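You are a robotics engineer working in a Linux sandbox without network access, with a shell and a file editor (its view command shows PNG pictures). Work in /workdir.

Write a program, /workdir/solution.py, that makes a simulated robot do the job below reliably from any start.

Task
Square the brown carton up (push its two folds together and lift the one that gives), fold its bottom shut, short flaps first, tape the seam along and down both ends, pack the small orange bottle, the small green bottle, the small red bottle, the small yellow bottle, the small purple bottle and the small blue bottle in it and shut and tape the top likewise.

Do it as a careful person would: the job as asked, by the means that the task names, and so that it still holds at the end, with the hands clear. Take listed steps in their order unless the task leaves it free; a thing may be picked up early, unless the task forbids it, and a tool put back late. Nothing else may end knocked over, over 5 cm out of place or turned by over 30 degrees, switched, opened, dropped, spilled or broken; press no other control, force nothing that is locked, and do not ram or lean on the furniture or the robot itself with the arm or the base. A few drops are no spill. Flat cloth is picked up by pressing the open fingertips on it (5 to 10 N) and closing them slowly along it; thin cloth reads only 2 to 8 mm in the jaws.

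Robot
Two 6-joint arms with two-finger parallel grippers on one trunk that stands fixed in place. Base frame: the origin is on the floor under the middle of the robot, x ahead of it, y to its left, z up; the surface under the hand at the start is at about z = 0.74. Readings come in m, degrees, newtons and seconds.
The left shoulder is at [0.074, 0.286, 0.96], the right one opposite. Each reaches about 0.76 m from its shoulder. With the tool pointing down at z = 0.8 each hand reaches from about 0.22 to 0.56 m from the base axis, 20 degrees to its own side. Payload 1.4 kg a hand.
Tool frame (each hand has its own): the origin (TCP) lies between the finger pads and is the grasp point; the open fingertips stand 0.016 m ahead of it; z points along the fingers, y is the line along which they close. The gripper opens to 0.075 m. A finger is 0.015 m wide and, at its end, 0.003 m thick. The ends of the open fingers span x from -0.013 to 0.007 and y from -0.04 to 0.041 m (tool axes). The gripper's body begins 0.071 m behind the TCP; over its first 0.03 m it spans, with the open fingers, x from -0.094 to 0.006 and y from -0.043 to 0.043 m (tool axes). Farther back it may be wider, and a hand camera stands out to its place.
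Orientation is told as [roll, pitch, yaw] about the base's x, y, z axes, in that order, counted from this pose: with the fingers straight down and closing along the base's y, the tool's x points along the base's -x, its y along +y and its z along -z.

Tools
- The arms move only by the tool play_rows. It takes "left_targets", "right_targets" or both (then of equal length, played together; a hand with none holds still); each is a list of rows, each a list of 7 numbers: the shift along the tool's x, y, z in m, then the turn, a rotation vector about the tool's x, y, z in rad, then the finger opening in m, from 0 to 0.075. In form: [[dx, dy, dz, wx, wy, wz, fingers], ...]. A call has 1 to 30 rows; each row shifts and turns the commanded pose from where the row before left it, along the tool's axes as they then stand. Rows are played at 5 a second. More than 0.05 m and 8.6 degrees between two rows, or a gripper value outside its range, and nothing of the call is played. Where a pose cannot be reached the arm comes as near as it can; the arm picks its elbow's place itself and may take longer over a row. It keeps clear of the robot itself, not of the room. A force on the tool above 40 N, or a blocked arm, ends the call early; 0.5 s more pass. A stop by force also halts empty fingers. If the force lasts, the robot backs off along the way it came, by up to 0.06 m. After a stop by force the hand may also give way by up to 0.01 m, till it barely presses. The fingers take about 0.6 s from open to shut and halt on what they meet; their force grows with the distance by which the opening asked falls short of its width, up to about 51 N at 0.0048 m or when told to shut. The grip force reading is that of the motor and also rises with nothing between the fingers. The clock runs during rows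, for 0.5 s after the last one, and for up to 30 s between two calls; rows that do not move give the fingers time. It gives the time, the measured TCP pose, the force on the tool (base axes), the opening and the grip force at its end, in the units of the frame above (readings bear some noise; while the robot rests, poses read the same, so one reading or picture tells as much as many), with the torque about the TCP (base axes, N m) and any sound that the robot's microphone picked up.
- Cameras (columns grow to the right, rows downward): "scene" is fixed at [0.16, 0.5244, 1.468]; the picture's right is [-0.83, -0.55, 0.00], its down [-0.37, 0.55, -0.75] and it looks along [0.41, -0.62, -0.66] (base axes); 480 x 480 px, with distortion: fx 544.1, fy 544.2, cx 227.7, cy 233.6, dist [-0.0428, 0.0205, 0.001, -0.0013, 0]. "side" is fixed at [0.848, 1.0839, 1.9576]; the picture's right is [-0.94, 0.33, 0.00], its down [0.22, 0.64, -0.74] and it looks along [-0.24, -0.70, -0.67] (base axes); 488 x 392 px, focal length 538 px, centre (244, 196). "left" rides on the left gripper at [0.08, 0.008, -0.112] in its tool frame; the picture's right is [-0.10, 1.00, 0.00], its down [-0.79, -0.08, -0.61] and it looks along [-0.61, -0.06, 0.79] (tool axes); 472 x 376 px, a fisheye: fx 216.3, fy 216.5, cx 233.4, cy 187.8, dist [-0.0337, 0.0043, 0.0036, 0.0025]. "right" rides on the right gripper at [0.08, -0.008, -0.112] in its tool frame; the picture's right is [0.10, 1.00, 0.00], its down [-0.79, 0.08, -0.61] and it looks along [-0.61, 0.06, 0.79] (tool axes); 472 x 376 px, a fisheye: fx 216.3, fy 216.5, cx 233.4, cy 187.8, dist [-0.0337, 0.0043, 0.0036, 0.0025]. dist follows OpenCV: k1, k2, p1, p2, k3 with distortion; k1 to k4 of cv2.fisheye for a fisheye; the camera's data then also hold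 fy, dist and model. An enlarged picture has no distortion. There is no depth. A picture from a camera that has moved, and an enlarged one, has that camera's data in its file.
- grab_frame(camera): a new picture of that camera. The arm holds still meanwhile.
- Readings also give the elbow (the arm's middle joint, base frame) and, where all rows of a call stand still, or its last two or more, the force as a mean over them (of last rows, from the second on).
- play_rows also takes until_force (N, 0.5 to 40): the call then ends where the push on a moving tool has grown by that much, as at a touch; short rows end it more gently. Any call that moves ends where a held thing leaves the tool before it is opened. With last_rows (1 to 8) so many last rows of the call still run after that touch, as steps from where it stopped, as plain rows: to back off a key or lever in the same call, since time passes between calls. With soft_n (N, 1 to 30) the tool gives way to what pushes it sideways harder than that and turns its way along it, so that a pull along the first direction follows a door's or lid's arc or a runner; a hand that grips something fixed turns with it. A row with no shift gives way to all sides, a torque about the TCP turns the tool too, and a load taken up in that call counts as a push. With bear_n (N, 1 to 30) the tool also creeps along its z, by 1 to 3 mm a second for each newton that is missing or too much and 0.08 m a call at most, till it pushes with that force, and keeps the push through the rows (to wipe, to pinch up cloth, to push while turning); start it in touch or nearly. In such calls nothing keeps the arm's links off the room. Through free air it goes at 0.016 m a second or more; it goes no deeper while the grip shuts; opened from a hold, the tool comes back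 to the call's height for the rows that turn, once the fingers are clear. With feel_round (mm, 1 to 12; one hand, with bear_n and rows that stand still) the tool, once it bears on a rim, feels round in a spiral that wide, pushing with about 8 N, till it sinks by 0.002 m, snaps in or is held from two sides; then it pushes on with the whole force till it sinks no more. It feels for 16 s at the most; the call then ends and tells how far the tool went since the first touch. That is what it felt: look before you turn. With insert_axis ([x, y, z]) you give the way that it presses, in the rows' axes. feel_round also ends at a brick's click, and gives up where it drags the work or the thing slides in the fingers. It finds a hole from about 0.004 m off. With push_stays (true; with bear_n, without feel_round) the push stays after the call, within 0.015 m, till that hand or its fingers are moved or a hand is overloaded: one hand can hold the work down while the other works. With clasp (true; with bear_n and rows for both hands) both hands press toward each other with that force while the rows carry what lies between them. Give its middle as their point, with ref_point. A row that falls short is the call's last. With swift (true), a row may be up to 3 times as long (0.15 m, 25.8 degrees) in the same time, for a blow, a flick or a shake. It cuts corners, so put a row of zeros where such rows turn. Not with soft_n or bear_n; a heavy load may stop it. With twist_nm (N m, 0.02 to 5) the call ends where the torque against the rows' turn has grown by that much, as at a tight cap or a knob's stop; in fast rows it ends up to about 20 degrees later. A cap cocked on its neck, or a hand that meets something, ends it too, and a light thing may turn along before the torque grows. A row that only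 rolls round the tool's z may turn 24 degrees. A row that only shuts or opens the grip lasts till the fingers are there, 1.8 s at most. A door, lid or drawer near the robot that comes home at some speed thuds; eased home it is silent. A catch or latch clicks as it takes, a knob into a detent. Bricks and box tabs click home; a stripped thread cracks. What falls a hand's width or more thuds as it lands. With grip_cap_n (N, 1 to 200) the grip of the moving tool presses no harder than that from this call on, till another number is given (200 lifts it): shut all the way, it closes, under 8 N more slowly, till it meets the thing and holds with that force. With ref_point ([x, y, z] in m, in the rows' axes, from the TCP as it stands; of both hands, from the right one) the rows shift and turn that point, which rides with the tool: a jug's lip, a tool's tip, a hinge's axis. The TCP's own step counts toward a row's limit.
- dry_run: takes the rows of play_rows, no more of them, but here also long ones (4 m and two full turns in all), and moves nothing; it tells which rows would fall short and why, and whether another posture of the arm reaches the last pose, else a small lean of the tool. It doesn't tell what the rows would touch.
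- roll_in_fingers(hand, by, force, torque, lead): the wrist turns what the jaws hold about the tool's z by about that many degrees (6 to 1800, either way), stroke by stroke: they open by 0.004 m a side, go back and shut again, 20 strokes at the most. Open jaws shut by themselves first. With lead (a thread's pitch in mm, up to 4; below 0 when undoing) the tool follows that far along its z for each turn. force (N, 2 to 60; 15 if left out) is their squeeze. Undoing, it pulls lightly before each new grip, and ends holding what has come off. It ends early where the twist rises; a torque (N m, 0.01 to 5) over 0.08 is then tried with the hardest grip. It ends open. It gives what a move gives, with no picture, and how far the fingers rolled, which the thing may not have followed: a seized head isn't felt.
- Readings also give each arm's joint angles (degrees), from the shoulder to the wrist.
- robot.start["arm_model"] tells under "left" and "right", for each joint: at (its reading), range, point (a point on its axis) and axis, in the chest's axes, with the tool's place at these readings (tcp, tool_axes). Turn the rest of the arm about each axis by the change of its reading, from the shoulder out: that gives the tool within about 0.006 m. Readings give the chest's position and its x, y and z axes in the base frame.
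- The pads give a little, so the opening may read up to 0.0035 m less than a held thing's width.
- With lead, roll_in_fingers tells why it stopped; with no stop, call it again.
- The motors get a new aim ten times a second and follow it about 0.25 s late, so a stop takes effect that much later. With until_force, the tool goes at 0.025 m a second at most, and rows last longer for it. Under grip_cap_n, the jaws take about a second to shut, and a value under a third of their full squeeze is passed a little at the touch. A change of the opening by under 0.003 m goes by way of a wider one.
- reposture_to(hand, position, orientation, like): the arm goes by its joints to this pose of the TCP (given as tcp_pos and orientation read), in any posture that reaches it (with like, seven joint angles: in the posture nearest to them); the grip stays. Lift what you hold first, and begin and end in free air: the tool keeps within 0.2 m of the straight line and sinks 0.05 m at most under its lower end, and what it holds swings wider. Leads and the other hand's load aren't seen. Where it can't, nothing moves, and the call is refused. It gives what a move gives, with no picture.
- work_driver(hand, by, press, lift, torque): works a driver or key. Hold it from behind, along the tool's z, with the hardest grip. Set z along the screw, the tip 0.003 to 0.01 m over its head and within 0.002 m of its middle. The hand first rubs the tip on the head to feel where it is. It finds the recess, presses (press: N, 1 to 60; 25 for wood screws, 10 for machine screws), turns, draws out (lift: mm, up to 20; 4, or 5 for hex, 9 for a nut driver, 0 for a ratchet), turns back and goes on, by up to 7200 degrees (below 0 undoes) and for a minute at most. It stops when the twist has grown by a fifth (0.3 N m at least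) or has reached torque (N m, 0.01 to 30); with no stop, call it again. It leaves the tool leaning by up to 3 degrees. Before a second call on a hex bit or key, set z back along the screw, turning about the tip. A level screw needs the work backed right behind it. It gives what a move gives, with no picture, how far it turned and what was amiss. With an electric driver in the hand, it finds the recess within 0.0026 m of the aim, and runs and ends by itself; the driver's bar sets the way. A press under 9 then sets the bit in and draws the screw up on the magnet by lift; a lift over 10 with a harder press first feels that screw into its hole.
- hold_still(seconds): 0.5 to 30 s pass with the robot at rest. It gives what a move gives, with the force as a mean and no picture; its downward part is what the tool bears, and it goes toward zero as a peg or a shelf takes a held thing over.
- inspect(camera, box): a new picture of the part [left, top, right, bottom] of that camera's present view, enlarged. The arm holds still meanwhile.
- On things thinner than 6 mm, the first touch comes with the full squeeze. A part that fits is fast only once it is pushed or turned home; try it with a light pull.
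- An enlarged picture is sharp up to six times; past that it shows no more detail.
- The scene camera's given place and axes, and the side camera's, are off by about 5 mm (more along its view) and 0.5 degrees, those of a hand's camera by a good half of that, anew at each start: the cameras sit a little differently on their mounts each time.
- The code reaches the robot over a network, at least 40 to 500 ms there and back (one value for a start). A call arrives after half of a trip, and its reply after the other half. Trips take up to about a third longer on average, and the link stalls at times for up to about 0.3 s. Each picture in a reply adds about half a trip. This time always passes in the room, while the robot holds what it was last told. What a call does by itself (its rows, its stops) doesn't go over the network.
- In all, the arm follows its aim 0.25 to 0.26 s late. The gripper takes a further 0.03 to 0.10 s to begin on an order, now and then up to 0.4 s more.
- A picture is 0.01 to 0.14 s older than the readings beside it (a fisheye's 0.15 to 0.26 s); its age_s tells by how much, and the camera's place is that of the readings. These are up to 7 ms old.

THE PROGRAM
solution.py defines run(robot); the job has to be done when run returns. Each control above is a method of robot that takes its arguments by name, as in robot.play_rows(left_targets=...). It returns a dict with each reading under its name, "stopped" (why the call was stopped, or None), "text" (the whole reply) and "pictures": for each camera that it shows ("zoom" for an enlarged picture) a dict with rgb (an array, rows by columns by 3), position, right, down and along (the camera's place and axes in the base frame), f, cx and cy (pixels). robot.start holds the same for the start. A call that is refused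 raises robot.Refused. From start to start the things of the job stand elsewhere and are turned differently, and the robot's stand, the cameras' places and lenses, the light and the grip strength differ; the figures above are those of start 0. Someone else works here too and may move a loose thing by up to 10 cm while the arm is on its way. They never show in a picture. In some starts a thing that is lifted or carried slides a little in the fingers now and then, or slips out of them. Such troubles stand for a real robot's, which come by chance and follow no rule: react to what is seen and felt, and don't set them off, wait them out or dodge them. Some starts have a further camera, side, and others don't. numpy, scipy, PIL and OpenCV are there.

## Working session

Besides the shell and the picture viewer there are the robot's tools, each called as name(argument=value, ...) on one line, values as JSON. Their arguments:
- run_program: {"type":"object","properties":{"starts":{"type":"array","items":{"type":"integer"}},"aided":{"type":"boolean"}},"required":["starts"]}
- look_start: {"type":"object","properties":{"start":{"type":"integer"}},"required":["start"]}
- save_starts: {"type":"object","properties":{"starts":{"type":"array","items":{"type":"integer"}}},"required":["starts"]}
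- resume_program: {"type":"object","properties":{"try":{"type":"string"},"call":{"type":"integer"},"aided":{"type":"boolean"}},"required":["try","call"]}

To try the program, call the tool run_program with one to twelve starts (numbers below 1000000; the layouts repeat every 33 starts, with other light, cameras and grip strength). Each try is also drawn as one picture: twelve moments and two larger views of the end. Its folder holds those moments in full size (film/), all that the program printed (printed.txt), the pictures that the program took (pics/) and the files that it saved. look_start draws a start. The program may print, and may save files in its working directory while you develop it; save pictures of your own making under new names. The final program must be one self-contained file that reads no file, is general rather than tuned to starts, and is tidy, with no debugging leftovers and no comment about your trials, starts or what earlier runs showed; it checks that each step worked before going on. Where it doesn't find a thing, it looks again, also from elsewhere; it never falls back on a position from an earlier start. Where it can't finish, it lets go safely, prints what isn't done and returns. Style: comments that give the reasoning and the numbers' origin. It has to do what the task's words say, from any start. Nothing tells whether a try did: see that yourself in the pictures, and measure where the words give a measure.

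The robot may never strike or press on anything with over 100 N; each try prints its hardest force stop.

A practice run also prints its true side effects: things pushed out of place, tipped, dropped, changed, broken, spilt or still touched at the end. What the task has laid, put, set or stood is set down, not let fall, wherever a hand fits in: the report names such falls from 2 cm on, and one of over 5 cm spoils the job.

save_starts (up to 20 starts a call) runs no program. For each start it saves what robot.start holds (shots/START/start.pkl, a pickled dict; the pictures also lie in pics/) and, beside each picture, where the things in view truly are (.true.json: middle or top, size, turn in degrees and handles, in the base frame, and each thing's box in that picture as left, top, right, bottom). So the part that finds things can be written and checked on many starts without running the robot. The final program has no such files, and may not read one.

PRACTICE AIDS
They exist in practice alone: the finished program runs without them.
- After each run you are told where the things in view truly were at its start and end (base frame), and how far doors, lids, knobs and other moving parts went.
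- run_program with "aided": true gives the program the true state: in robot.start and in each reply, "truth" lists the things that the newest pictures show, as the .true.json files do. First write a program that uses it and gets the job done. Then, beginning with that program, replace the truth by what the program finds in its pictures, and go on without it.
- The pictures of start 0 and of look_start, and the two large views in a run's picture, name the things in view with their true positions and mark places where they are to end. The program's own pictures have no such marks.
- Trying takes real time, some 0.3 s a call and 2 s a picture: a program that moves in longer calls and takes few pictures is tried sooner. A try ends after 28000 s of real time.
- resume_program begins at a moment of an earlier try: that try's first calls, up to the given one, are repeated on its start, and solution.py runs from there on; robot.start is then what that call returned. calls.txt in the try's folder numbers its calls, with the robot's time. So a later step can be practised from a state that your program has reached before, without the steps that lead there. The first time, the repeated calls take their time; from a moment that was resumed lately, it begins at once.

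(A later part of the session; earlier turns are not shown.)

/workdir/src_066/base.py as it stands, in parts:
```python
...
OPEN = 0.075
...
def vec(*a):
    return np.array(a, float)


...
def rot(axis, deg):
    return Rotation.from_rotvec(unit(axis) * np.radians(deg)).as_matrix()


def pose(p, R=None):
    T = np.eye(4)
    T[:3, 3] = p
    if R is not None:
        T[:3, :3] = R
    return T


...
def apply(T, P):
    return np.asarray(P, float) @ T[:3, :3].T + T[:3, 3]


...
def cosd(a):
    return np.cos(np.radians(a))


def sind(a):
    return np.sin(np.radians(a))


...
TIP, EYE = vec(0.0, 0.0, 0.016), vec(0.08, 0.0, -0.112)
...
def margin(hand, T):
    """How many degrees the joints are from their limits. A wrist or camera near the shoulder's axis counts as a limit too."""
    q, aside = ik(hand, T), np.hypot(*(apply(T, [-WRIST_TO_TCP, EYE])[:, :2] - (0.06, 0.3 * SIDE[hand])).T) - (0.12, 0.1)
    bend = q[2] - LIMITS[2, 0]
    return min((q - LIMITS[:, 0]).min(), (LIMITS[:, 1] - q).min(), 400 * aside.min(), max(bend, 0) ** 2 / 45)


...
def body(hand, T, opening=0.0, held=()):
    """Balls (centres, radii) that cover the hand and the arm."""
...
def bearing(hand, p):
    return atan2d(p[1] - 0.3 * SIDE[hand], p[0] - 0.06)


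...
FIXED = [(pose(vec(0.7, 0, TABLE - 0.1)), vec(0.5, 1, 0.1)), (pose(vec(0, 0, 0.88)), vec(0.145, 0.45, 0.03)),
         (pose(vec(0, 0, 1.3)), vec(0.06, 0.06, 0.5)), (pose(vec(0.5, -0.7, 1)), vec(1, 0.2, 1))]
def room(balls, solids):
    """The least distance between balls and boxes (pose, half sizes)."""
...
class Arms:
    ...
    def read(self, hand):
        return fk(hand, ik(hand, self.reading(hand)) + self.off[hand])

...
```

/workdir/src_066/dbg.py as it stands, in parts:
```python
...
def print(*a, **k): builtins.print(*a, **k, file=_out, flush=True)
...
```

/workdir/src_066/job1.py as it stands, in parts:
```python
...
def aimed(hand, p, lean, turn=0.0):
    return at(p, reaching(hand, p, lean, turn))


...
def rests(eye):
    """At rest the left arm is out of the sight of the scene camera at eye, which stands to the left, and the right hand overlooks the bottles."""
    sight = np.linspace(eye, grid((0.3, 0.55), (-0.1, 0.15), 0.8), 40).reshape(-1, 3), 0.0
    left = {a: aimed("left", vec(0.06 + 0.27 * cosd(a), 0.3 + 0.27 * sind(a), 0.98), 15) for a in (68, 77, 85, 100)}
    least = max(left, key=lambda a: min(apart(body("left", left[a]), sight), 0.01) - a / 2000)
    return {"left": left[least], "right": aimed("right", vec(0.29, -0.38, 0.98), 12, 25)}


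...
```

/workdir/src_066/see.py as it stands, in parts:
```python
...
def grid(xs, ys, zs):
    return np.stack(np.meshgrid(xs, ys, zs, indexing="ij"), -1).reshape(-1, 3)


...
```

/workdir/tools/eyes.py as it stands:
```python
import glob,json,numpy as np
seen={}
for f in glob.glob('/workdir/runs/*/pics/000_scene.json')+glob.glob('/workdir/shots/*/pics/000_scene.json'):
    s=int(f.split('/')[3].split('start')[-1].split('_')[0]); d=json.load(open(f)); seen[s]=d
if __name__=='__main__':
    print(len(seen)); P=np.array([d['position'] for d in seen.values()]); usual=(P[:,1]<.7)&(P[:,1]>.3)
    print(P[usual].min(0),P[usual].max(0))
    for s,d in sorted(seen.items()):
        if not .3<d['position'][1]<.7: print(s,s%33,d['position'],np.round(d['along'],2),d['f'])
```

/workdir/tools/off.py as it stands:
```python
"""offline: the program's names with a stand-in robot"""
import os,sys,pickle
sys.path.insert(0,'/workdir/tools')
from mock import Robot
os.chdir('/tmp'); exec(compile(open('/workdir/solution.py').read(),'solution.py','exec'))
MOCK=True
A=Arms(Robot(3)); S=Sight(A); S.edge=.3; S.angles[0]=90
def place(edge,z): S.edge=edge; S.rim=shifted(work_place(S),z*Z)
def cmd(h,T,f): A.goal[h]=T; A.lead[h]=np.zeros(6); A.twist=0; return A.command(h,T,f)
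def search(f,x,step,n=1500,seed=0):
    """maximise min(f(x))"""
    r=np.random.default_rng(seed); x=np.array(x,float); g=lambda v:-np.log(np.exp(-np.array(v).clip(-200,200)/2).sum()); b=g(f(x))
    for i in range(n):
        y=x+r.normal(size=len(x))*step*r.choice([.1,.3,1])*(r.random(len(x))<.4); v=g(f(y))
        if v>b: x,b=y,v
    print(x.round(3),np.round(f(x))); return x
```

```bash
cd /workdir; cat src/base.py
```

```text
import contextlib
import re

import cv2
import numpy as np
from scipy.optimize import linear_sum_assignment
from scipy.spatial.transform import Rotation

TABLE = 0.74
HANDS = ("left", "right")
SIDE = {"left": 1.0, "right": -1.0}
OPEN = 0.075
X, Y, Z = np.eye(3)
DOWN = np.diag([-1.0, 1.0, -1.0])


def vec(*a):
    return np.array(a, float)


def unit(v):
    v = np.asarray(v, float)
    return v / np.linalg.norm(v)


def rot(axis, deg):
    return Rotation.from_rotvec(unit(axis) * np.radians(deg)).as_matrix()


def pose(p, R=None):
    T = np.eye(4)
    T[:3, 3] = p
    if R is not None:
        T[:3, :3] = R
    return T


def inv(T):
    return pose(-T[:3, :3].T @ T[:3, 3], T[:3, :3].T)


def apply(T, P):
    return np.asarray(P, float) @ T[:3, :3].T + T[:3, 3]


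def shifted(T, d):
    return pose(T[:3, 3] + d, T[:3, :3])


def turned(T, point, axis, deg):
    R = rot(axis, deg)
    return pose(point + R @ (T[:3, 3] - point), R @ T[:3, :3])


def axes(z, x=None, y=None):
    z = unit(z)
    if y is None:
        y = unit(np.cross(z, x))
        return np.column_stack([np.cross(y, z), y, z])
    x = unit(np.cross(y, z))
    return np.column_stack([x, np.cross(z, x), z])


def rotvec(R):
    return Rotation.from_matrix(R).as_rotvec()


def blend(A, B, s):
    w = rotvec(A[:3, :3].T @ B[:3, :3])
    return pose((1 - s) * A[:3, 3] + s * B[:3, 3], A[:3, :3] @ Rotation.from_rotvec(s * w).as_matrix())


def gap(A, B):
    return np.linalg.norm(A[:3, 3] - B[:3, 3]), np.degrees(np.linalg.norm(rotvec(A[:3, :3].T @ B[:3, :3])))


def wrap(deg):
    return (deg + 180.0) % 360.0 - 180.0


def level(v):
    return v * vec(1, 1, 0)


def yaw_of(T):
    return atan2d(T[1, 0], T[0, 0])


def cosd(a):
    return np.cos(np.radians(a))


def sind(a):
    return np.sin(np.radians(a))


def atan2d(a, b):
    return np.degrees(np.arctan2(a, b))


# Arm lengths, from the joint points in robot.start["arm_model"].
UPPER, FORE, WRIST, FORE_BEND = 0.264, 0.2523, 0.074, 13.76
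WRIST_TO_TCP = vec(0.044, 0.0, 0.1665)
LIMITS = np.array([[-148, 173], [-88, 118], [16, 175], [-88, 88], [2, 178], [-118, 118]], float)
TIP, EYE = vec(0.0, 0.0, 0.016), vec(0.08, 0.0, -0.112)


def ik(hand, T):
    s = SIDE[hand]
    R = T[:3, :3]
    w = T[:3, 3] - R @ WRIST_TO_TCP - vec(0.06, 0.3 * s, 0.96)
    az = atan2d(w[1], w[0])
    out, nrm = vec(cosd(az), sind(az), 0), vec(-sind(az), cosd(az), 0)
    z = R[:, 2]
    elev = atan2d(z[2], z @ out)
    if elev > 90:
        elev -= 360
    side = np.degrees(np.arcsin(np.clip(z @ nrm, -1, 1)))
    r, h = w @ out - 0.02 - WRIST * cosd(elev), w[2] - WRIST * sind(elev)
    c = (r * r + h * h - UPPER ** 2 - FORE ** 2) / (2 * UPPER * FORE)
    bend = np.degrees(np.arccos(np.clip(c, -1, 1)))
    up = atan2d(h, r) + atan2d(FORE * sind(bend), UPPER + FORE * cosd(bend))
    j2, j3 = 90 - up, bend + FORE_BEND
    x0 = sind(elev) * out - cosd(elev) * Z
    roll = atan2d(np.cross(x0, R[:, 0]) @ z, x0 @ R[:, 0])
    return vec(-s * az, j2, j3 - 300 * max(c - 1, 0), 90 - j2 - j3 - elev, 90 + s * side, -s * roll)


def fk(hand, q, points=False):
    s = SIDE[hand]
    az = -s * q[0]
    out, nrm = vec(cosd(az), sind(az), 0), vec(-sind(az), cosd(az), 0)
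    def way(e):
        return cosd(e) * out + sind(e) * Z
    elev = 90 - q[1] - q[2] - q[3]
    sh = vec(0.06, 0.3 * s, 0.96) + 0.02 * out
    el = sh + UPPER * way(90 - q[1])
    wr = el + FORE * way(90 + FORE_BEND - q[1] - q[2])
    w = wr + WRIST * way(elev)
    side = s * (q[4] - 90)
    z = cosd(side) * way(elev) + sind(side) * nrm
    x0 = way(elev - 90)
    x = cosd(q[5]) * x0 - s * sind(q[5]) * np.cross(z, x0)
    R = np.column_stack([x, np.cross(z, x), z])
    T = pose(w + R @ WRIST_TO_TCP, R)
    return (T, np.array([sh, el, wr, w])) if points else T


def margin(hand, T):
    """How many degrees the joints are from their limits. A wrist or camera near the shoulder's axis counts as a limit too."""
    q, aside = ik(hand, T), np.hypot(*(apply(T, [-WRIST_TO_TCP, EYE])[:, :2] - (0.06, 0.3 * SIDE[hand])).T) - (0.12, 0.1)
    bend = q[2] - LIMITS[2, 0]
    return min((q - LIMITS[:, 0]).min(), (LIMITS[:, 1] - q).min(), 400 * aside.min(), max(bend, 0) ** 2 / 45)


# A finger as balls (x, z, radius): its straight front edge, and its back, which stops a flap along a slope of 47 degrees.
FINGER_BALLS = [(0.0, 0.012, 0.004), (-0.002, -0.012, 0.007), (-0.005, -0.036, 0.011), (-0.008, -0.06, 0.014),
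                (-0.019, -0.008, 0.007), (-0.033, -0.023, 0.009), (-0.047, -0.038, 0.011), (-0.062, -0.056, 0.013)]


def gripper(hand, opening):
    """Balls (x, y, z, radius) that cover the fingers, their racks, the motor and the camera, in the tool's axes."""
    balls = [(x, s * (opening / 2 + 0.7 * r), z, r) for x, z, r in FINGER_BALLS for s in (-1, 1)]
    balls += [(x, s * (0.045 - opening / 4), -0.085, 0.016) for x in (-0.01, -0.044, -0.078) for s in (-1, 1)]
    balls += [(-0.044, 0, z, 0.031) for z in (-0.11, -0.14, -0.17)]
    return balls + [(0.02, 0, -0.122, 0.008), (0.05, 0, -0.122, 0.008), (0.08, 0.008 * SIDE[hand], -0.112, 0.018)]


def body(hand, T, opening=0.0, held=()):
    """Balls (centres, radii) that cover the hand and the arm."""
    balls = np.array([*gripper(hand, opening), *held])
    shoulder, elbow, wrist, centre = fk(hand, ik(hand, T), True)[1]
    across = unit(np.cross(shoulder - vec(0.06, 0.3 * SIDE[hand], 0.96), Z))
    knee = elbow + 0.06 * rot(across, 90 - FORE_BEND) @ unit(wrist - elbow)
    motor = centre + 0.066 * np.cross(across, unit(centre - wrist))
    arm = np.vstack([np.linspace(wrist, motor, 3)[1:], np.linspace(wrist, knee, 6), np.linspace(elbow, shoulder, 5)[:3]])
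    return np.vstack([apply(T, balls[:, :3]), arm]), np.r_[balls[:, 3], 0.036, 0.036, np.linspace(0.036, 0.07, 6), np.full(3, 0.06)]


def tool(back, left, yaw):
    """The tool's axes when it is turned by yaw and its wrist then leans back (to the robot) and to the left."""
    return Rotation.from_rotvec(np.radians([-left, -back, 0])).as_matrix() @ rot(Z, yaw) @ DOWN


def bearing(hand, p):
    return atan2d(p[1] - 0.3 * SIDE[hand], p[0] - 0.06)


def reaching(hand, p, lean, turn=0.0):
    """The tool's axes when it leans from p toward its own shoulder, which gives it the longest reach."""
    return rot(Z, bearing(hand, p) + turn) @ tool(lean, 0, 0)


# The table, the plate that the arms stand on, the mast between them, and the side on which the table stands against a wall.
FIXED = [(pose(vec(0.7, 0, TABLE - 0.1)), vec(0.5, 1, 0.1)), (pose(vec(0, 0, 0.88)), vec(0.145, 0.45, 0.03)),
         (pose(vec(0, 0, 1.3)), vec(0.06, 0.06, 0.5)), (pose(vec(0.5, -0.7, 1)), vec(1, 0.2, 1))]


def room(balls, solids):
    """The least distance between balls and boxes (pose, half sizes)."""
    least = 1.0
    for T, half in solids:
        d = np.abs(apply(inv(T), balls[0])) - half
        least = min(least, (np.linalg.norm(np.maximum(d, 0), axis=1) + np.minimum(d.max(1), 0) - balls[1]).min())
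    return least


def apart(a, b):
    return (np.linalg.norm(a[0][:, None] - b[0], axis=2) - a[1][:, None] - b[1]).min()


def at(p, R, ref=TIP):
    """The tool pose that has the tool's point ref at p."""
    return pose(np.asarray(p, float) - R @ ref, R)


def project(cam, P):
    d = np.asarray(P, float) - cam["position"]
    x, y, z = d @ cam["right"], d @ cam["down"], d @ cam["along"]
    if cam.get("model") == "fisheye":
        r = np.maximum(np.hypot(x, y), 1e-9)
        t, k = np.arctan2(r, z), cam["dist"]
        s = t * (1 + k[0] * t ** 2 + k[1] * t ** 4 + k[2] * t ** 6 + k[3] * t ** 8) / r
        a, b = x * s, y * s
    else:
        z = np.maximum(z, 1e-3)
        a, b = x / z, y / z
        if cam.get("model") == "radial":
            k1, k2, p1, p2, k3 = cam["dist"]
            r2 = a * a + b * b
            s = 1 + k1 * r2 + k2 * r2 ** 2 + k3 * r2 ** 3
            a, b = a * s + 2 * p1 * a * b + p2 * (r2 + 2 * a * a), b * s + p1 * (r2 + 2 * b * b) + 2 * p2 * a * b
    return np.stack([cam["f"] * a + cam["cx"], cam.get("fy", cam["f"]) * b + cam["cy"]], -1)


# Joint stiffness (N m / rad) and the lag that friction causes (degrees), from command against reading.
STIFF = vec(80, 80, 80, 10, 10, 10)
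LAG = vec(0.37, 1.05, 0.95, 1.15, 0.9, 0.7)
CREEP = vec(6, 10, 8, 3, 4, 2.5)
STRIDE = vec(4.5, 4, 5, 7, 7, 7.5)
NONE = np.zeros(3)


def jacobian(hand, q, ref=TIP):
    T, (shoulder, elbow, wrist, centre) = fk(hand, q, True)
    s, p = SIDE[hand], apply(T, ref)
    across = vec(sind(s * q[0]), cosd(q[0]), 0)
    turns = np.array([-s * Z, across, across, across, s * np.cross(unit(centre - wrist), across), -s * T[:3, 2]])
    return np.cross(turns, p - np.array([vec(0.06, 0.3 * s, 0), shoulder, elbow, wrist, centre, centre])).T


class Trouble(Exception):
    """A step did not work."""


class Arms:
    def __init__(self, robot):
        self.robot = robot
        self.last = robot.start if "left_tcp_pos" in robot.start else robot.hold_still(seconds=0.5)
        self.cmd, self.goal, self.push, self.lead, self.trim = {}, {}, {}, {}, {}
        self.grip = {h: OPEN if self.width(h) > 0.07 else 0.0 for h in HANDS}
        self.things, self.heard, self.stale, self.rests = list, "", set(), {}
        self.sag = {h: np.zeros(6) for h in HANDS}
        self.off = {h: np.zeros(6) for h in HANDS}
        self.load = {h: (0.0, NONE) for h in HANDS}
        self.point = {h: TIP for h in HANDS}
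        self.held = {h: np.zeros((0, 4)) for h in HANDS}
        self.rebase(*HANDS)

    def rebase(self, *hands):
        for h in hands:
            self.cmd[h], self.goal[h] = self.reading(h), self.read(h)
            self.push[h], self.trim[h], self.lead[h] = NONE, NONE, np.zeros(6)
        self.stale.update(hands)

    def anchor(self, hand):
        """Rows are steps from the commanded pose, which is not told, and which a stop changes. This sets it to where the hand is."""
        self.stale.discard(hand)
        here, (position, orientation, joints) = self.reading(hand), (self.last[hand + k] for k in ("_tcp_pos", "_orientation", "_joint angles"))
        with contextlib.suppress(self.robot.Refused):
            self.last, self.cmd[hand] = self.robot.reposture_to(hand=hand, position=position, orientation=orientation, like=joints), here
            print("   anchored", hand, self.robot.n, np.round(gap(here, self.reading(hand)), 3), self.last["stopped"])  # DBG

    def reading(self, hand):
        return pose(self.last[hand + "_tcp_pos"], Rotation.from_euler("xyz", self.last[hand + "_orientation"], degrees=True).as_matrix() @ DOWN)

    def read(self, hand):
        return fk(hand, ik(hand, self.reading(hand)) + self.off[hand])

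    def correct(self, hand, off):
        """Takes a new estimate of how far the joints truly are from their readings; the arm stays where it is."""
        self.goal[hand] = fk(hand, ik(hand, self.goal[hand]) + off - self.off[hand])
        self.off[hand] = off

    def tip(self, hand):
        return apply(self.read(hand), self.point[hand])

    def miss(self, hand):
        return apply(self.goal[hand], self.point[hand]) - self.tip(hand)

    def width(self, hand):
        return self.last[hand + "_grip_width"]

    def force(self, hand):
        return np.array(self.last.get(hand + "_mean force", self.last[hand + "_ft_force"]))

    def command(self, hand, T, push, most=17.0):
        q = ik(hand, T)
        step = q - ik(hand, self.goal[hand])
        if np.abs(step).max() > 1e-6:
            self.lead[hand] = np.clip(step / 0.2 * CREEP, -LAG, LAG)
        self.goal[hand], self.push[hand] = T, push
        weight, middle = self.load[hand]
        torque = jacobian(hand, q, self.point[hand]).T @ push + jacobian(hand, q, middle)[2] * weight
        aim, ahead = ik(hand, shifted(T, self.trim[hand])) - self.off[hand], self.lead[hand] + self.sag[hand] + np.degrees(torque / STIFF)
        # A tool that stays 20 degrees behind its command is taken for blocked.
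        twist = gap(fk(hand, aim), fk(hand, aim + ahead))[1]
        self.twist = max(getattr(self, "twist", 0), twist)  # DBG
        return fk(hand, np.clip(aim + ahead * most / max(twist, most), *LIMITS.T))

    def parted(self, aims, least):
        """The aims, moved till they have the least gaps to the other arm and to the robot's body, and the gaps that they have."""
        for _ in range(4):
            balls = {h: body(h, aims.get(h, self.cmd[h]), self.grip[h]) for h in HANDS}
            gaps, moves = np.ones(2), {h: NONE for h in aims}
            for h in aims:
                P, radii = balls[h]
                stand = np.vstack([P.clip(T[:3, 3] - half, T[:3, 3] + half) for T, half in FIXED[1:3]]), 0.0
                for k, (Q, others) in enumerate((balls[HANDS[h == "left"]], stand)):
                    d = np.linalg.norm(P[:, None] - Q, axis=2) - radii[:, None] - others
                    i, j = np.unravel_index(d.argmin(), d.shape)
                    gaps[k] = min(gaps[k], d[i, j])
                    moves[h] = moves[h] + unit(P[i] - Q[j] + 1e-6) * max(least[k] - d[i, j], 0) / (1 if k else len(aims))
            if (gaps > least - 0.001).all():
                break
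            self.parting = np.maximum(getattr(self, "parting", 0), least - gaps)  # DBG
            aims = {h: shifted(T, moves[h]) for h, T in aims.items()}
        return aims, gaps

    def rows(self, steps, least):
        """The rows for as many steps as fit into one call, the commands at their end, the step of each row, and the least gaps."""
        rows, cmd, owners, nearest = {h + "_targets": [] for h in steps[0][0]}, dict(self.cmd), [], 1.0
        for i, (aims, openings) in enumerate(steps):
            aims, gaps = self.parted(aims, least)
            parts = 1 + int(max((gap(cmd[h], aims[h]) / vec(0.049, 8.5)).max() for h in aims))
            if parts + len(owners) > 30:
                break
            owners, nearest = owners + [i] * parts, np.minimum(nearest, gaps)
            for h in aims:
                for T in [blend(cmd[h], aims[h], (k + 1) / parts) for k in range(parts)]:
                    D, cmd[h] = inv(cmd[h]) @ T, T
                    rows[h + "_targets"].append([float(a) for a in (*D[:3, 3], *rotvec(D[:3, :3]), openings[h])])
        return rows, cmd, owners, nearest

    def eased(self, hand, path):
        """Draws a long last row out, so that the arm does not swing past its end and stick there."""
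        before, (T, opening, push) = path[-2][0] if len(path) > 1 else self.goal[hand], path[-1]
        step = np.abs(ik(hand, T) - ik(hand, before)).max()
        shares = (0.5, 0.78, 0.92, 1) if step > 2.5 else (0.55, 0.85, 1) if step > 0.8 else (1,)
        return path[:-1] + [(blend(before, T, s), opening, push) for s in shares]

    def play(self, paths, twist=17.0):
        """paths: {hand: [(pose, opening, push), ...]}, one entry a row."""
        paths, steps, done, least = {h: self.eased(h, p) for h, p in paths.items()}, [], 0, vec(-0.008, 0.002)
        for h, p in paths.items():  # DBG
            T = min((r[0] for r in p), key=lambda T: margin(h, T))  # DBG
            if margin(h, T) < -1: print("   limit", h, ik(h, T).round())  # DBG
        for i in range(max(map(len, paths.values()))):
            row = {h: path[min(i, len(path) - 1)] for h, path in paths.items()}
            self.grip.update({h: opening for h, (_, opening, _) in row.items()})
            steps.append(({h: self.command(h, T, push, twist) for h, (T, _, push) in row.items()}, dict(self.grip)))
        if self.twist > 17: print('   twist', self.robot.n + 1, round(self.twist)); self.twist = 0  # DBG
        while done < len(steps):
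            rows, cmd, owners, nearest = self.rows(steps[done:], least)
            # The robot keeps the commanded poses clear of itself, though a hand that presses never gets to its own.
            answer = self.robot.dry_run(**rows)["text"] if nearest.min() < 0.05 else ""
            met = np.array(["other arm" in answer, "robot's body" in answer]) & (least < 0.05)
            if met.any():
                least = np.where(met, np.maximum(least, nearest) + 0.006, least)
                continue
            if np.any(getattr(self, 'parting', 0)): print('   parted', self.robot.n + 1, np.round(self.parting * 1000), np.round(least * 1000)); self.parting = 0  # DBG
            self.last, self.cmd = self.robot.play_rows(**rows), cmd
            self.heard += "".join(re.findall(r"\brip\b|\bsnap\b", " ".join(re.findall("heard.*", self.last["text"]))))
            stop = self.last["stopped"]
            if stop or "out of reach" in self.last["text"]: print("!!", self.robot.n, (stop or "")[:120], [l[:6] + l[50:] for l in self.last["text"].split("\n") if "reach" in l], nearest)  # DBG
            if stop or "out of reach" in self.last["text"]:
                self.stale.update(HANDS)
            if stop:
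                # A stop takes the push off both hands. One that presses may be taken for blocked, and then goes on more gently.
                row = re.search(r"row (\d+).*blocked", stop)
                if row and twist > 13 and any(self.push[h].any() for h in paths):
                    self.cmd, done = {h: self.reading(h) for h in HANDS}, done + owners[int(row.group(1)) - 1]
                    later = {h: paths.get(h, [])[done:] or [(self.goal[h], self.grip[h], self.push[h])] for h in HANDS}
                    return self.play({h: [(*p[0][:2], s * p[0][2]) for s in (0.4, 0.7)] + p for h, p in later.items()}, twist - 2)
                self.rebase(*HANDS)
                raise Trouble(stop.split("): ")[-1].split(";")[0])
            if any(float(m) > 0.015 or float(deg) > 8 for m, deg in re.findall(r"short by ([\d.]+) m and ([\d.]+)", self.last["text"])):
                pushes = dict(self.push)
                self.rebase(*paths)
                self.cmd.update({h: self.command(h, self.goal[h], pushes[h]) for h in paths})
                raise Trouble("a pose was out of reach")
            done += owners[-1] + 1

    def path(self, hand, goals=None, grip=None, push=NONE, speed=0.15, spin=40.0):
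        T, poses, F = self.goal[hand], [], pose(self.point[hand])
        for G in [T] if goals is None else [goals] if isinstance(goals, np.ndarray) else goals:
            d, a = gap(T, G)
            n = 1 + int(max(d / (0.2 * speed), a / (0.2 * spin), 0 if poses else np.linalg.norm(push - self.push[hand]) / 3))
            poses += [blend(T @ F, G @ F, (i + 1) / n) @ inv(F) for i in range(n)]
            T = G
        pushes = np.linspace(self.push[hand], push, len(poses) + 1)[1:]
        return [(T, self.grip[hand] if grip is None else grip, f) for T, f in zip(poses, pushes)]

    def freedom(self, hand, opening):
        """A function that tells how far a pose is from the things, from the other arm and from the joints' limits."""
        other = HANDS[hand == "left"]
        # A hand that presses is commanded well beyond its true place, and the robot guards the commanded place too.
        arm = [np.concatenate(both) for both in zip(*(body(other, T[other], self.grip[other], self.held[other]) for T in (self.goal, self.cmd)))]
        things = self.things()

        def free(T):
            balls = body(hand, T, opening, self.held[hand])
            return vec(room(balls, things), room(balls, FIXED), apart(balls, arm) - 0.01, margin(hand, T) / 250)

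        return free

    def travel(self, hand, G, grip=None):
        """Goes to G through free air, by a short detour that keeps clear of the things and the other arm."""
        if hand in self.stale:
            self.anchor(hand)
        S, self.trim[hand] = self.goal[hand], NONE
        self.grip[hand] = min(self.grip[hand], OPEN if grip is None else grip)
        free = self.freedom(hand, self.grip[hand])
        ends, chance = [(T, free(T) - 0.003) for T in (S, G)], np.random.default_rng(0)
        first, last = ik(hand, S), ik(hand, G)

        def way(via):
            stops = [first, *via, last]
            return [fk(hand, q) for a, b in zip(stops, stops[1:]) for q in np.linspace(a, b, int(1.99 + np.abs((a - b) / STRIDE).max()))[1:]] or [G]

        def cost(via, bound):
            length, lack = np.linalg.norm(np.diff([first, *via, last], axis=0) / STRIDE, axis=1).sum(), 0.0
            for T in sorted(way(via), key=lambda T: chance.random()):
                # Close to the two ends no more room is asked for than they have themselves.
                lack = max(lack, (np.min([f + 0.25 * gap(T, E)[0] for E, f in ends], axis=0).clip(max=0.025) - free(T)).max())
                if length + 5000 * lack > bound:
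                    break
            return length + 5000 * lack, lack, via

        def exits(T):
            ways = [ik(hand, shifted(T, d)) for d in (NONE, -0.06 * T[:3, 2], 0.06 * Z, 0.13 * Z, 0.1 * Z - 0.06 * T[:3, 2])]
            return [(q, q - vec(outward, 0, 0, 0, 0, 0)) for outward in (0, 25, 50) for q in ways]

        best = (1e9,)
        for via in [p + q[::-1] for p in exits(S) for q in exits(G)]:
            best = min(best, cost(np.array(via), best[0]), key=lambda c: c[0])
        for n in range(600):
            if best[1] < n * 1e-5:
                break
            best = min(best, cost(best[2] + chance.normal(size=6) * STRIDE * chance.choice((0.5, 1.5, 4)) * chance.choice(2, (4, 1)), best[0]), key=lambda c: c[0])
        if best[1] > 0.004: print("   tight travel", hand, round(best[1] * 1000), [(f * 1000).round() for _, f in ends])  # DBG
        rows = [(T, self.grip[hand], NONE) for T in way(best[2])]
        self.play({hand: rows if grip is None else self.eased(hand, rows) + [(G, grip, NONE)]})
        self.learn(hand)

    def move(self, hand, goals=None, **how):
        return self.play({hand: self.path(hand, goals, **how)})

    def both(self, left, right, pushes=(NONE, NONE), grips=(None, None), **how):
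        return self.play({h: self.path(h, G, g, f, **how) for h, G, g, f in zip(HANDS, (left, right), grips, pushes)})

    def follow(self, paths, *steered, normal=NONE):
        """Plays the paths, then adds to the steered hands' aim what they have stayed short of it, except along normal."""
        self.play(paths)
        for h in steered:
            trim = self.trim[h] + 0.7 * self.miss(h)
            self.trim[h] = np.clip(trim - (trim @ normal) * normal, -0.025, 0.025)

    def fingers(self, hand, opening):
        self.play({hand: [(self.goal[hand], opening, self.push[hand])]})
        return self.width(hand)

    def ease_off(self, *hands):
        """Takes the push off where the hand is: a fingertip that is lifted while it still sticks drags the carton along."""
        for h in hands:
            self.goal[h], self.trim[h] = shifted(self.goal[h], -self.miss(h)), NONE
        self.play({h: self.path(h) for h in hands})

    def carry(self, hand, balls=np.zeros((0, 4)), point=TIP, weight=0.0, middle=NONE):
        """Notes what the hand holds (nothing, if nothing is given), in the tool's axes."""
        self.held[hand], self.point[hand], self.load[hand] = balls, point, (weight, middle)

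    def behind(self, hand):
        return ik(hand, self.goal[hand]) - ik(hand, self.read(hand))

    def learn(self, hand):
        """After a move through free air: what the joints have stayed off their goal is their sag in this posture."""
        # Sag and friction leave 2 degrees. Twice that means that the robot has cut a row short, as it does near its limits.
        if np.abs(self.behind(hand)).max() > 4:
            self.anchor(hand)
            self.fingers(hand, self.grip[hand])
        self.sag[hand] = np.clip(self.sag[hand] + 0.7 * self.behind(hand), -3, 3)

    def settle(self, hand, within=0.002):
        for slack in (1, 1, 1, 2, 2):
            self.learn(hand)
            if np.linalg.norm(self.miss(hand)) < slack * within:
                return
            e = self.behind(hand)
            self.lead[hand] = np.where(np.abs(e) > 0.15 * vec(1, 1, 1, 2, 2, 4), 0.85 * np.sign(e) * LAG, 0.5 * self.lead[hand])
            self.fingers(hand, self.grip[hand])
```

```bash
cd /workdir; sed -n '/^def clasp/,$p' src/job2.py; cat src/main.py src/head.py
```

```text
def clasp(A, S, depth, roll=0.0, squeeze=4.5):
    """Takes the carton between the hands at depth under its rim, rolls it about that line, and brings it to the work place.

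    The two fingertips of the open left hand turn it; the shut right hand is the bearing on the other side.
    """
    def middle():
        return pose(apply(S.rim, -depth * Z), axes(Z, y=-S.rim[:3, 1]))

    def hands(M, s, off=0.0):
        wall, lean = (WIDE + CARD + off) * Y, roll * (s - 0.5) / 5 - 24 - back * (1 - s)
        return (M @ at(wall + off * Z, rot(Y, roll * (s - 0.5)) @ rot(X, -54) @ axes(-Z, x=Y), TIP - 0.005 * X),
                M @ at(off * Z - wall, rot(Z, swing * (1 - s)) @ rot(Y, lean) @ rot(X, 48) @ axes(-Z, x=Y), TIP + 0.005 * X))

    for _ in range(3):
        guess = middle()
        # Where the carton stands far off or askew, the right wrist has to lean back and swing round.
        for back, swing, _ in sorted(grid((0, 15, 30), range(-36, 37, 12), 0), key=np.linalg.norm):
            leeway = min(margin(hand, T) for off in (0, 0.03) for hand, T in zip(HANDS, hands(guess, 0, off)))
            if leeway > 8:
                break
        check(leeway > 0, "the carton stands out of reach")
        for hand, T, opening in zip(HANDS, hands(guess, 0, 0.03), (OPEN, 0)):
            A.travel(hand, T, opening)
        S.look(*CAMERAS, angles=(1, 2, 2, 2, 2))
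        if gap(middle(), guess)[0] < 0.025:
            break
    start, end = middle(), work_place(S) @ pose(NONE, rot(Z, 180))
    A.both(*(shifted(T, -0.01 * Z) for T in hands(start, 0, 0.01)), speed=0.06)
    for hand in HANDS:
        A.settle(hand, 0.003)
    A.both(*hands(start, 0), np.outer((-1, 1), squeeze * start[:3, 1]), speed=0.02)
    state(A, "clasped")  # DBG
    grip, paths, S.maybe = inv(start) @ S.rim, {hand: [] for hand in HANDS}, [(S.rim, S.angles)]
    for s, lift in [(0, 0.004), (0, 0.008)] + [(s, 0.012) for s in np.linspace(0, 1, 21)] + [(1, 0.006), (1, 0), (1, -0.004)]:
        M = blend(start, shifted(end, start[2, 3] * Z), s)
        S.rim = M @ pose(NONE, rot(Y, roll * s)) @ grip
        S.seat()
        for hand, T in zip(HANDS, hands(shifted(middle(), lift * bool(roll) * Z), s)):
            paths[hand].append((T, A.grip[hand], -SIDE[hand] * squeeze * M[:3, 1]))
    for part in (slice(0, 9), slice(9, 16), slice(16, 23), slice(23, None)):
        A.follow({hand: path[part] for hand, path in paths.items()}, *HANDS, normal=end[:3, 1])
    state(A, "rolled")  # DBG
    A.ease_off(*HANDS)
    A.both(*hands(middle(), 1, 0.03), speed=0.05)
    S.look(*CAMERAS, angles=(1, 2, 2, 2, 2))


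def astray(S):
    """The stroke with the tape gun leaves the arms only 0.02 m and 6 degrees of latitude."""
    return S.rim[2, 2] > 0.5 and (gap(S.rim, shifted(work_place(S), S.rim[2, 3] * Z)) > vec(0.022, 6)).any()


def arrange(A, S):
    """Before each stage: the bottles have to be out of the way, and the carton where both hands reach round it."""
    rest(A, *HANDS)
    S.look("scene", "right", angles=(1, 3, 3, 3, 3))
    for name in ("scene", "right") if S.bottles else ():
        spot_bottles(S, S.view(name))
    make_room(A, S)
    for _ in range(2):
        if astray(S):
            # Till its bottom is taped, the carton folds up again under more than 4 N.
            clasp(A, S, 0.05, squeeze=4.5 if S.angles[5] > 45 else 2.5)


def shut(A, S):
    """Folds the upper end shut, short flaps first, and tapes it."""
    ready_gun(A, S)
    arrange(A, S)
    right = right_fold(S)
    if S.angles[RIGHT] > 35 and seam_taped(S) > 0.4:
        if is_taped(A, S):
            return
        # A strip that has come out too short holds the flaps down for the next one.
        rest(A, *HANDS)
        S.angles[1:5] = 90
        straddle(S).land(0, 0)
        A.move("right", push=-13 * Z)
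    else:
        # Without tape no long flap stays below 55 degrees.
        S.angles[[RIGHT, LEFT]] = S.angles[[RIGHT, LEFT]].clip(max=55)
        if S.angles[RIGHT] < 35:
            fold_short(A, S)
            cover(A, S, right)
        else:
            right.come()
        fold_long(A, S, right)
    tape(A, S)
    check(is_taped(A, S), "the strip of tape is broken or too short")


def turn_over(A, S):
    """Stands the carton on its taped end, by two quarter turns: that is as far as the left wrist rolls."""
    if S.angles[5] < 45:
        S.rim, S.angles = S.rim @ pose(-HIGH * Z, rot(Y, 180)), np.r_[180 - S.angles[0], np.zeros(4), np.full(4, 90)]
    arrange(A, S)
    for _ in range(4):
        if S.rim[2, 2] < 0.5:
            clasp(A, S, 0.056 if S.rim[2, 2] < -0.5 else 0.045, -90)
    check(S.rim[2, 2] > 0.5, "the carton does not turn over")


def next_slot(S):
    """Where the next bottle's foot goes, seen from the rim: first the corners, 6 mm from the walls, then the gaps between them."""
    if len(S.packed) < 4:
        return grid((-0.053, 0.053), (-0.028, 0.028), 0)[len(S.packed)]
    spots = grid(np.arange(-0.02, 0.021, 0.002), -0.028 if len(S.packed) == 4 else np.arange(0.018, 0.032, 0.002), 0)
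    gaps = np.c_[np.linalg.norm(spots[:, None] - list(S.packed.values()), axis=2) - ROUND, WIDE - spots[:, 1]]
    return spots[np.exp(-gaps / 0.002).sum(1).argmin()]


def standing(S, hold, foot, tilt, yaw):
    """The tool's pose that has the held bottle over a point of the carton's floor, tilted about the rim's x and y."""
    R = rot(X, tilt[0]) @ rot(Y, tilt[1]) @ rot(Z, yaw - yaw_of(hold))
    return S.rim @ pose(foot + (CARD - HIGH + ROUND * sind(np.hypot(*tilt))) * Z, R) @ hold


def roomiest(S, hold, foot, yaws=(0, 20, -20, 45, 70, 90)):
    """The room that the hand has at best with the bottle on foot, and the tilt and yaw that give it. A bottle topples from 25 degrees on."""
    balls, walls = np.array(gripper("right", 0.04)), S.solids()
    # A flap's edge does not get in between the hand's parts, so the gaps between the balls are filled.
    filled = np.unique((balls[:-3, None] + balls[:-3]).reshape(-1, 4) / 2, axis=0)
    balls = np.vstack([filled, balls[-3:], (*apply(inv(hold), 0.07 * Z), 0.013)])
    others = [(S.rim @ pose(p + (CARD - HIGH + TALL / 2) * Z), vec(0.015, 0.015, TALL / 2)) for p in S.packed.values()]

    def merit(tilt, yaw):
        T = shifted(standing(S, hold, foot, tilt, yaw), 0.004 * Z)
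        hull = apply(T, balls[:, :3]), balls[:, 3]
        least = min(room(hull, walls[::3] + walls[1::3]), room(hull, others) + 0.004, margin("right", shifted(T, 0.06 * Z)) / 1000, 0.014)
        return least - 0.0003 * np.hypot(*tilt)

    tilts = [t for t in grid(np.arange(-10, 11, 2.5), np.arange(-10, 11, 2.5), 0)[:, :2] if np.hypot(*t) < 11.3]
    return max(((merit(tilt, yaw), tilt, yaw) for tilt in tilts for yaw in yaws), key=lambda c: c[0])


def stow(A, S, colour):
    """Stands a bottle in the carton. The hand only fits near the middle, so the bottle leans that way till it is let go."""
    foot = next_slot(S)
    entry = foot * vec(0.3, 0.75 if len(S.packed) < 5 else 1, 0)
    holds = {lean: at((TALL - CAP_TALL / 2) * Z, tool(lean, 0, 0), CAP_GRIP) for lean in (12, 20, 28, 36)}
    hold = take_bottle(A, S, colour, {lean: roomiest(S, H, foot)[0] + 0.004 for lean, H in holds.items()})
    _, tilt, yaw = roomiest(S, hold, foot)
    first = roomiest(S, hold, entry, [yaw])[1]
    print("   stow", foot, round(atan2d(np.hypot(*hold[:2, 2]), -hold[2, 2])), tilt, yaw, first, round(_ * 1000))  # DBG

    def over(height):
        # High over the flaps the arm reaches only with the bottle leaning toward it.
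        ways = [standing(S, hold, entry + height * Z, first * (height < 0.1) + lean * vec(-0.5, 0.87), yaw) for lean in range(0, 28, 3)]
        return max(ways, key=lambda T: min(margin("right", T), 8))

    A.travel("right", over(0.2))
    S.look("scene", "right", shift=1, turn=4, angles=(1, 2, 2, 2, 2))
    A.move("right", [over(0.2), over(0.16), over(0.125)], speed=0.08)
    try:
        S.look("right", shift=0.5, turn=2, angles=(0, 1, 1, 1, 1))
        A.move("right", over(0.12), speed=0.05)
        A.settle("right")
        for height in (0.07, 0.014):
            A.follow({"right": A.path("right", over(height), speed=0.05)}, "right")
            state(A, "in", ["right"])  # DBG
            check(A.miss("right")[2] > -0.014, "the bottle does not go in")
        S.look("right", shift=0.4, turn=2, angles=(0, 1, 1, 1, 1))
        for height in (0.009, 0.006):
            A.follow({"right": A.path("right", standing(S, hold, foot + height * Z, tilt, yaw), speed=0.04)}, "right")
            state(A, "in", ["right"])  # DBG
        set_bottle(A, standing(S, hold, foot, tilt, yaw), 2 * ROUND + 0.005, 0.014)
    except Trouble:
        # A bottle that leaves the fingers between the walls is in the carton all the same.
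        if 0.024 < A.width("right") < 0.04:
            A.trim["right"] = NONE
            A.move("right", [over(height) for height in (0.07, 0.12, 0.16, 0.2)], speed=0.06)
            raise
        A.carry("right")
    S.packed[colour] = level(apply(inv(S.rim) @ A.read("right") @ inv(hold), NONE))
    A.move("right", [shifted(A.goal["right"], 0.025 * Z), over(0.11)], speed=0.06)
    S.look("scene", "right", shift=1, turn=4, angles=(1, 2, 2, 2, 2))
    stowed(S); print("   noted", (S.packed[colour] * 1000).round())  # DBG


def pack(A, S):
    arrange(A, S)
    for colour in HUES:
        if colour not in S.packed:
            stow(A, S, colour)


def worked(step, A, *more):
    try:
        step(A, *more)
    except Exception as trouble:
        if not isinstance(trouble, (Trouble, A.robot.Refused)): import traceback; print("CRASH", traceback.format_exc())  # DBG
        print("Trouble: %s." % trouble)
        troubled(A)  # DBG
        return False
    return True


def withdraw(A, hand):
    if 0.001 < A.width(hand) < 0.045:
        A.fingers(hand, 0.045)
    A.move(hand, shifted(backed(A.goal[hand], 0.03), 0.01 * Z), speed=0.06)


def let_go(A, S):
    """Frees the hands after a failed step. What they still carry goes back to where it was taken from."""
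    worked(Arms.ease_off, A, *HANDS)
    empty = [hand for hand in HANDS if not len(A.held[hand]) or A.width(hand) < 0.015]
    for hand in empty:
        A.carry(hand)
        worked(withdraw, A, hand)
    for hand, put in zip(HANDS, (put_gun, stand_bottle)):
        if hand not in empty:
            worked(put, A, S, *S.taken[hand])
    for hand in HANDS:
        if not len(A.held[hand]):
            worked(rest, A, hand)


def take_stock(A, S):
    """Looks how things stand after a failed step."""
    check(not any(len(A.held[hand]) for hand in HANDS), "a hand is not free")
    if not S.bottles and not S.packed:
        return
    # Let go, a folded flap springs back by nearly half, unless tape or a long flap keeps it down.
    held = S.angles
    sprung = np.r_[held[0], np.where(held[1:5] > 16, 0.62 * held[1:5] - 8, held[1:5]), held[5:]]
    guesses = [np.where(np.isin(np.arange(9), kept), held, sprung) for kept in ((), (NEAR, FAR), (NEAR, FAR, RIGHT), (NEAR, FAR, RIGHT, LEFT))]
    S.angles, S.maybe = guesses[int(held[RIGHT] > 55)], S.maybe + [(S.rim, angles) for angles in np.unique(guesses, axis=0)]
    doubt = (2, 0, 0, 18, 0) if lies_flat(S) else np.r_[8, 6 + sprung[1:5].clip(0, 40) / 4]
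    worked(lambda A: S.look("scene", shift=3, turn=12, angles=doubt), A)
    for hand in HANDS:
        overlook(A, S, hand, 0.2 * SIDE[hand])
    S.look(*CAMERAS, shift=2, turn=8, angles=doubt)
    find_gun(A, S)
    find_bottles(A, S)


STEPS = [("find the things", survey), ("square the carton up", square_up), ("shut and tape the bottom", shut), ("turn the carton over", turn_over),
         ("pack the bottles", pack), ("shut and tape the top", shut), ("put the tape gun back", return_gun)]


def achieved(step, A, S):
    for S.failures in range(7):
        if (not S.failures or worked(take_stock, A, S)) and worked(step, A, S):
            return True
        let_go(A, S)
    return False


def run(robot):
    A = Arms(robot)
    S = Sight(A)
    steps = list(STEPS)
    while steps and achieved(steps[0][1], A, S):
        del steps[0]
    # The tape gun goes back to its place even if the carton is not finished.
    if len(steps) > 1 and (S.gun_home is None or worked(find_gun, A, S) and worked(return_gun, A, S)):
        del steps[-1]
    if steps:
        let_go(A, S)
    print("Not done: %s." % "; ".join(name for name, _ in steps) if steps else "Done: the carton is packed, shut and taped.")
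"""Squares a flat carton up, shuts and tapes its bottom, packs six bottles in it, and shuts and tapes its top.

The arms are soft and their readings are some millimetres off. So the program presses by commanding a pose beyond the touch, by as
much as the joints' stiffness asks for, and before each touch it fits a model of the carton, and the arm's own error, to new pictures.
Each step ends with a check. After a failed one the hands let go, the program looks how things stand, and goes on from there.

Lengths are in metres, angles in degrees and forces in newtons. Poses are 4 x 4 matrices in the base frame unless told otherwise.
The sizes of the carton, the bottles, the tape gun and the fingers are measured from pictures.
"""
```

```bash
cd /workdir/tools; cat > /tmp/r1.py <<'E'
exec(open('/workdir/tools/off.py').read())
from eyes import seen
def hidden(T, eye):
    spots = apply(pose(vec(0.43, 0.01, 0), rot(Z, -155)), grid(np.linspace(-0.11, 0.11, 7), (-0.06, 0, 0.06), (0.76, 0.86, 0.92)))
    sight = np.linspace(eye, spots, 120)
    P, r = body("left", T, OPEN)
    return (np.linalg.norm(sight[:, :, None] - P, axis=3) < 0.85 * r).any((0, 2)).mean()
cands=[(a,0.27) for a in (68,77,85,100,115,130)]+[(a,.45) for a in (60,75,90)]
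Ts={c:aimed("left", vec(0.06 + c[1] * cosd(c[0]), 0.3 + c[1] * sind(c[0]), 0.98), 15) for c in cands}
print({c:round(margin('left',T)) for c,T in Ts.items()}, {c:round(room(body('left',T,OPEN),FIXED),3) for c,T in Ts.items()})
import collections
cnt=collections.Counter()
for s,d in sorted(seen.items()):
    eye=np.array(d['position'])
    h=np.array([hidden(T,eye) for T in Ts.values()])
    k=np.argmin(h[:6]+np.array([c[0] for c in cands[:6]])/1000)
    cnt[cands[k]]+=1
    if h[0]>0.03: print(s,eye.round(2),(h*100).round().astype(int),cands[k], round(bearing('left',apply(rests(eye)['left'],TIP))))
print(cnt,len(seen))
E
python3 - < /tmp/r1.py
```

```text
{(68, 0.27): 23, (77, 0.27): 23, (85, 0.27): 23, (100, 0.27): 23, (115, 0.27): 23, (130, 0.27): 18, (60, 0.45): 10, (75, 0.45): 10, (90, 0.45): 10} {(68, 0.27): np.float64(0.12), (77, 0.27): np.float64(0.121), (85, 0.27): np.float64(0.121), (100, 0.27): np.float64(0.121), (115, 0.27): np.float64(0.103), (130, 0.27): np.float64(0.076), (60, 0.45): np.float64(0.093), (75, 0.45): np.float64(0.093), (90, 0.45): np.float64(0.093)}
4 [-0.01  0.93  1.6 ] [33  8  0  0  0  0 83 27  0] (85, 0.27) 85
24 [0.06 0.89 1.51] [17  0  0  0  0  0 87 11  0] (77, 0.27) 85
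994 [0.08 0.62 1.44] [16  0  0  0  0  0 52  5  0] (77, 0.27) 85
1051 [0.05 0.92 1.49] [32  2  0  0  0  0 92 35  0] (85, 0.27) 85
2024 [0.14 0.62 1.33] [ 17   0   0   0   0   0 100   2   0] (77, 0.27) 77
2025 [0.16 0.59 1.29] [ 25   0   0   0   0   0 100   2   0] (77, 0.27) 77
2039 [-0.16  1.64  1.95] [22  5  0  0  0  0 65 27  0] (85, 0.27) 85
2066 [-0.3   1.14  1.75] [57 59 46 17  0  0 84 87 52] (115, 0.27) 68
2069 [-0.17  1.21  1.73] [51 35 13  0  0  0 90 67 14] (100, 0.27) 68
2076 [0.1  0.61 1.37] [ 52   2   0   0   0   0 100  29   0] (85, 0.27) 85
3008 [-0.43  0.97  1.98] [75 70 60 48 37 32 11  5  5] (130, 0.27) 68
Counter({(68, 0.27): 100, (85, 0.27): 4, (77, 0.27): 4, (115, 0.27): 1, (100, 0.27): 1, (130, 0.27): 1}) 111
```

```bash
cd /workdir; grep -n '^==\|Trouble\|GAVE\|CRASH\|!!\|slid\|lifted\|put \|roll \|tilt' runs/066_start3008/out.txt | cut -c1-220 | head -70
```

```text
1:== 0survey @1 t=1
13:== 1square_up @25 t=33
17:!! 33 stopped in row 11 (right hand): the held thing left the tool; the commanded pose is now the measured one [] [0.5036 0.0771]
18:Trouble: the held thing left the tool.
30:!! 63 stopped in row 8 (right hand): the held thing left the tool; the commanded pose is now the measured one [] [0.4518 0.0898]
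31:Trouble: the held thing left the tool.
52:!! 132 stopped in row 1 (right hand): the held thing left the tool; the commanded pose is now the measured one [] [0.5095 0.1075]
53:Trouble: the held thing left the tool.
119:!! 248  ['left hrm can: row 1 (row 1: the arm would meet the other arm; short by 0.031 m and 0.0 degrees)'] [ 0.0366 -0.0221]
120:Trouble: a pose was out of reach.
141:== 1raised @306 t=488
167:!! 374  ['left hrm can: row 29 (row 29: the arm would meet the other arm; short by 0.005 m and 0.0 degrees)'] [-0.002   0.0951]
171:!! 380  ['left hrm can: row 1 (row 1: the arm would meet the other arm; short by 0.011 m and 1.0 degrees)'] [-0.0078  0.0834]
208:!! 471 stopped in row 12 (left hand): the arm was blocked (arm near the other arm); the commanded pose is now the measured one [] [0.0079 0.0707]
210:!! 476 stopped in row 3 (left hand): the arm was blocked (arm near the other arm); the commanded pose is now the measured one [] [0.0079 0.0707]
212:!! 481 stopped in row 3 (left hand): the arm was blocked (arm near the other arm); the commanded pose is now the measured one [] [0.0079 0.0707]
213:Trouble: the arm was blocked (arm near the other arm).
227:== 2shut @519 t=751
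229:lifted #528 | l e(-3 -0 -4; -0 0 0) F(-1.0 -0.8 -4.7) w21.8 | C [0.364, 0.073, 0.858] y-154 t90 bB-8 W92 | G [0.535, 0.359, 0.795] y13 t1
230:put #533 | l e(-0 1 -2; 1 0 0) F(-0.3 -0.4 2.5) w59.8 | C [0.364, 0.073, 0.858] y-154 t90 bB-8 W92
295:lifted #686 | l e(9 4 4; 1 -2 0) F(0.2 0.7 -3.5) w21.6 | C [0.385, 0.067, 0.858] y-150 t90 bB89 W91 fB90 lB90 rB90
297:   tilt 7
300:   slid [-0.5  2.5 -2. ] [ -3.    0.5 -24. ]
302:!! 695 stopped in row 24 (left hand): the held thing left the tool; the commanded pose is now the measured one [] [0.026  0.0124]
303:Trouble: the held thing left the tool.
315:Trouble: the tape gun is not to be seen.
323:Trouble: the tape gun is not to be seen.
331:Trouble: the tape gun is not to be seen.
339:Trouble: the tape gun is not to be seen.
347:Trouble: the tape gun is not to be seen.
355:Trouble: the tape gun is not to be seen.
357:GAVE UP
```

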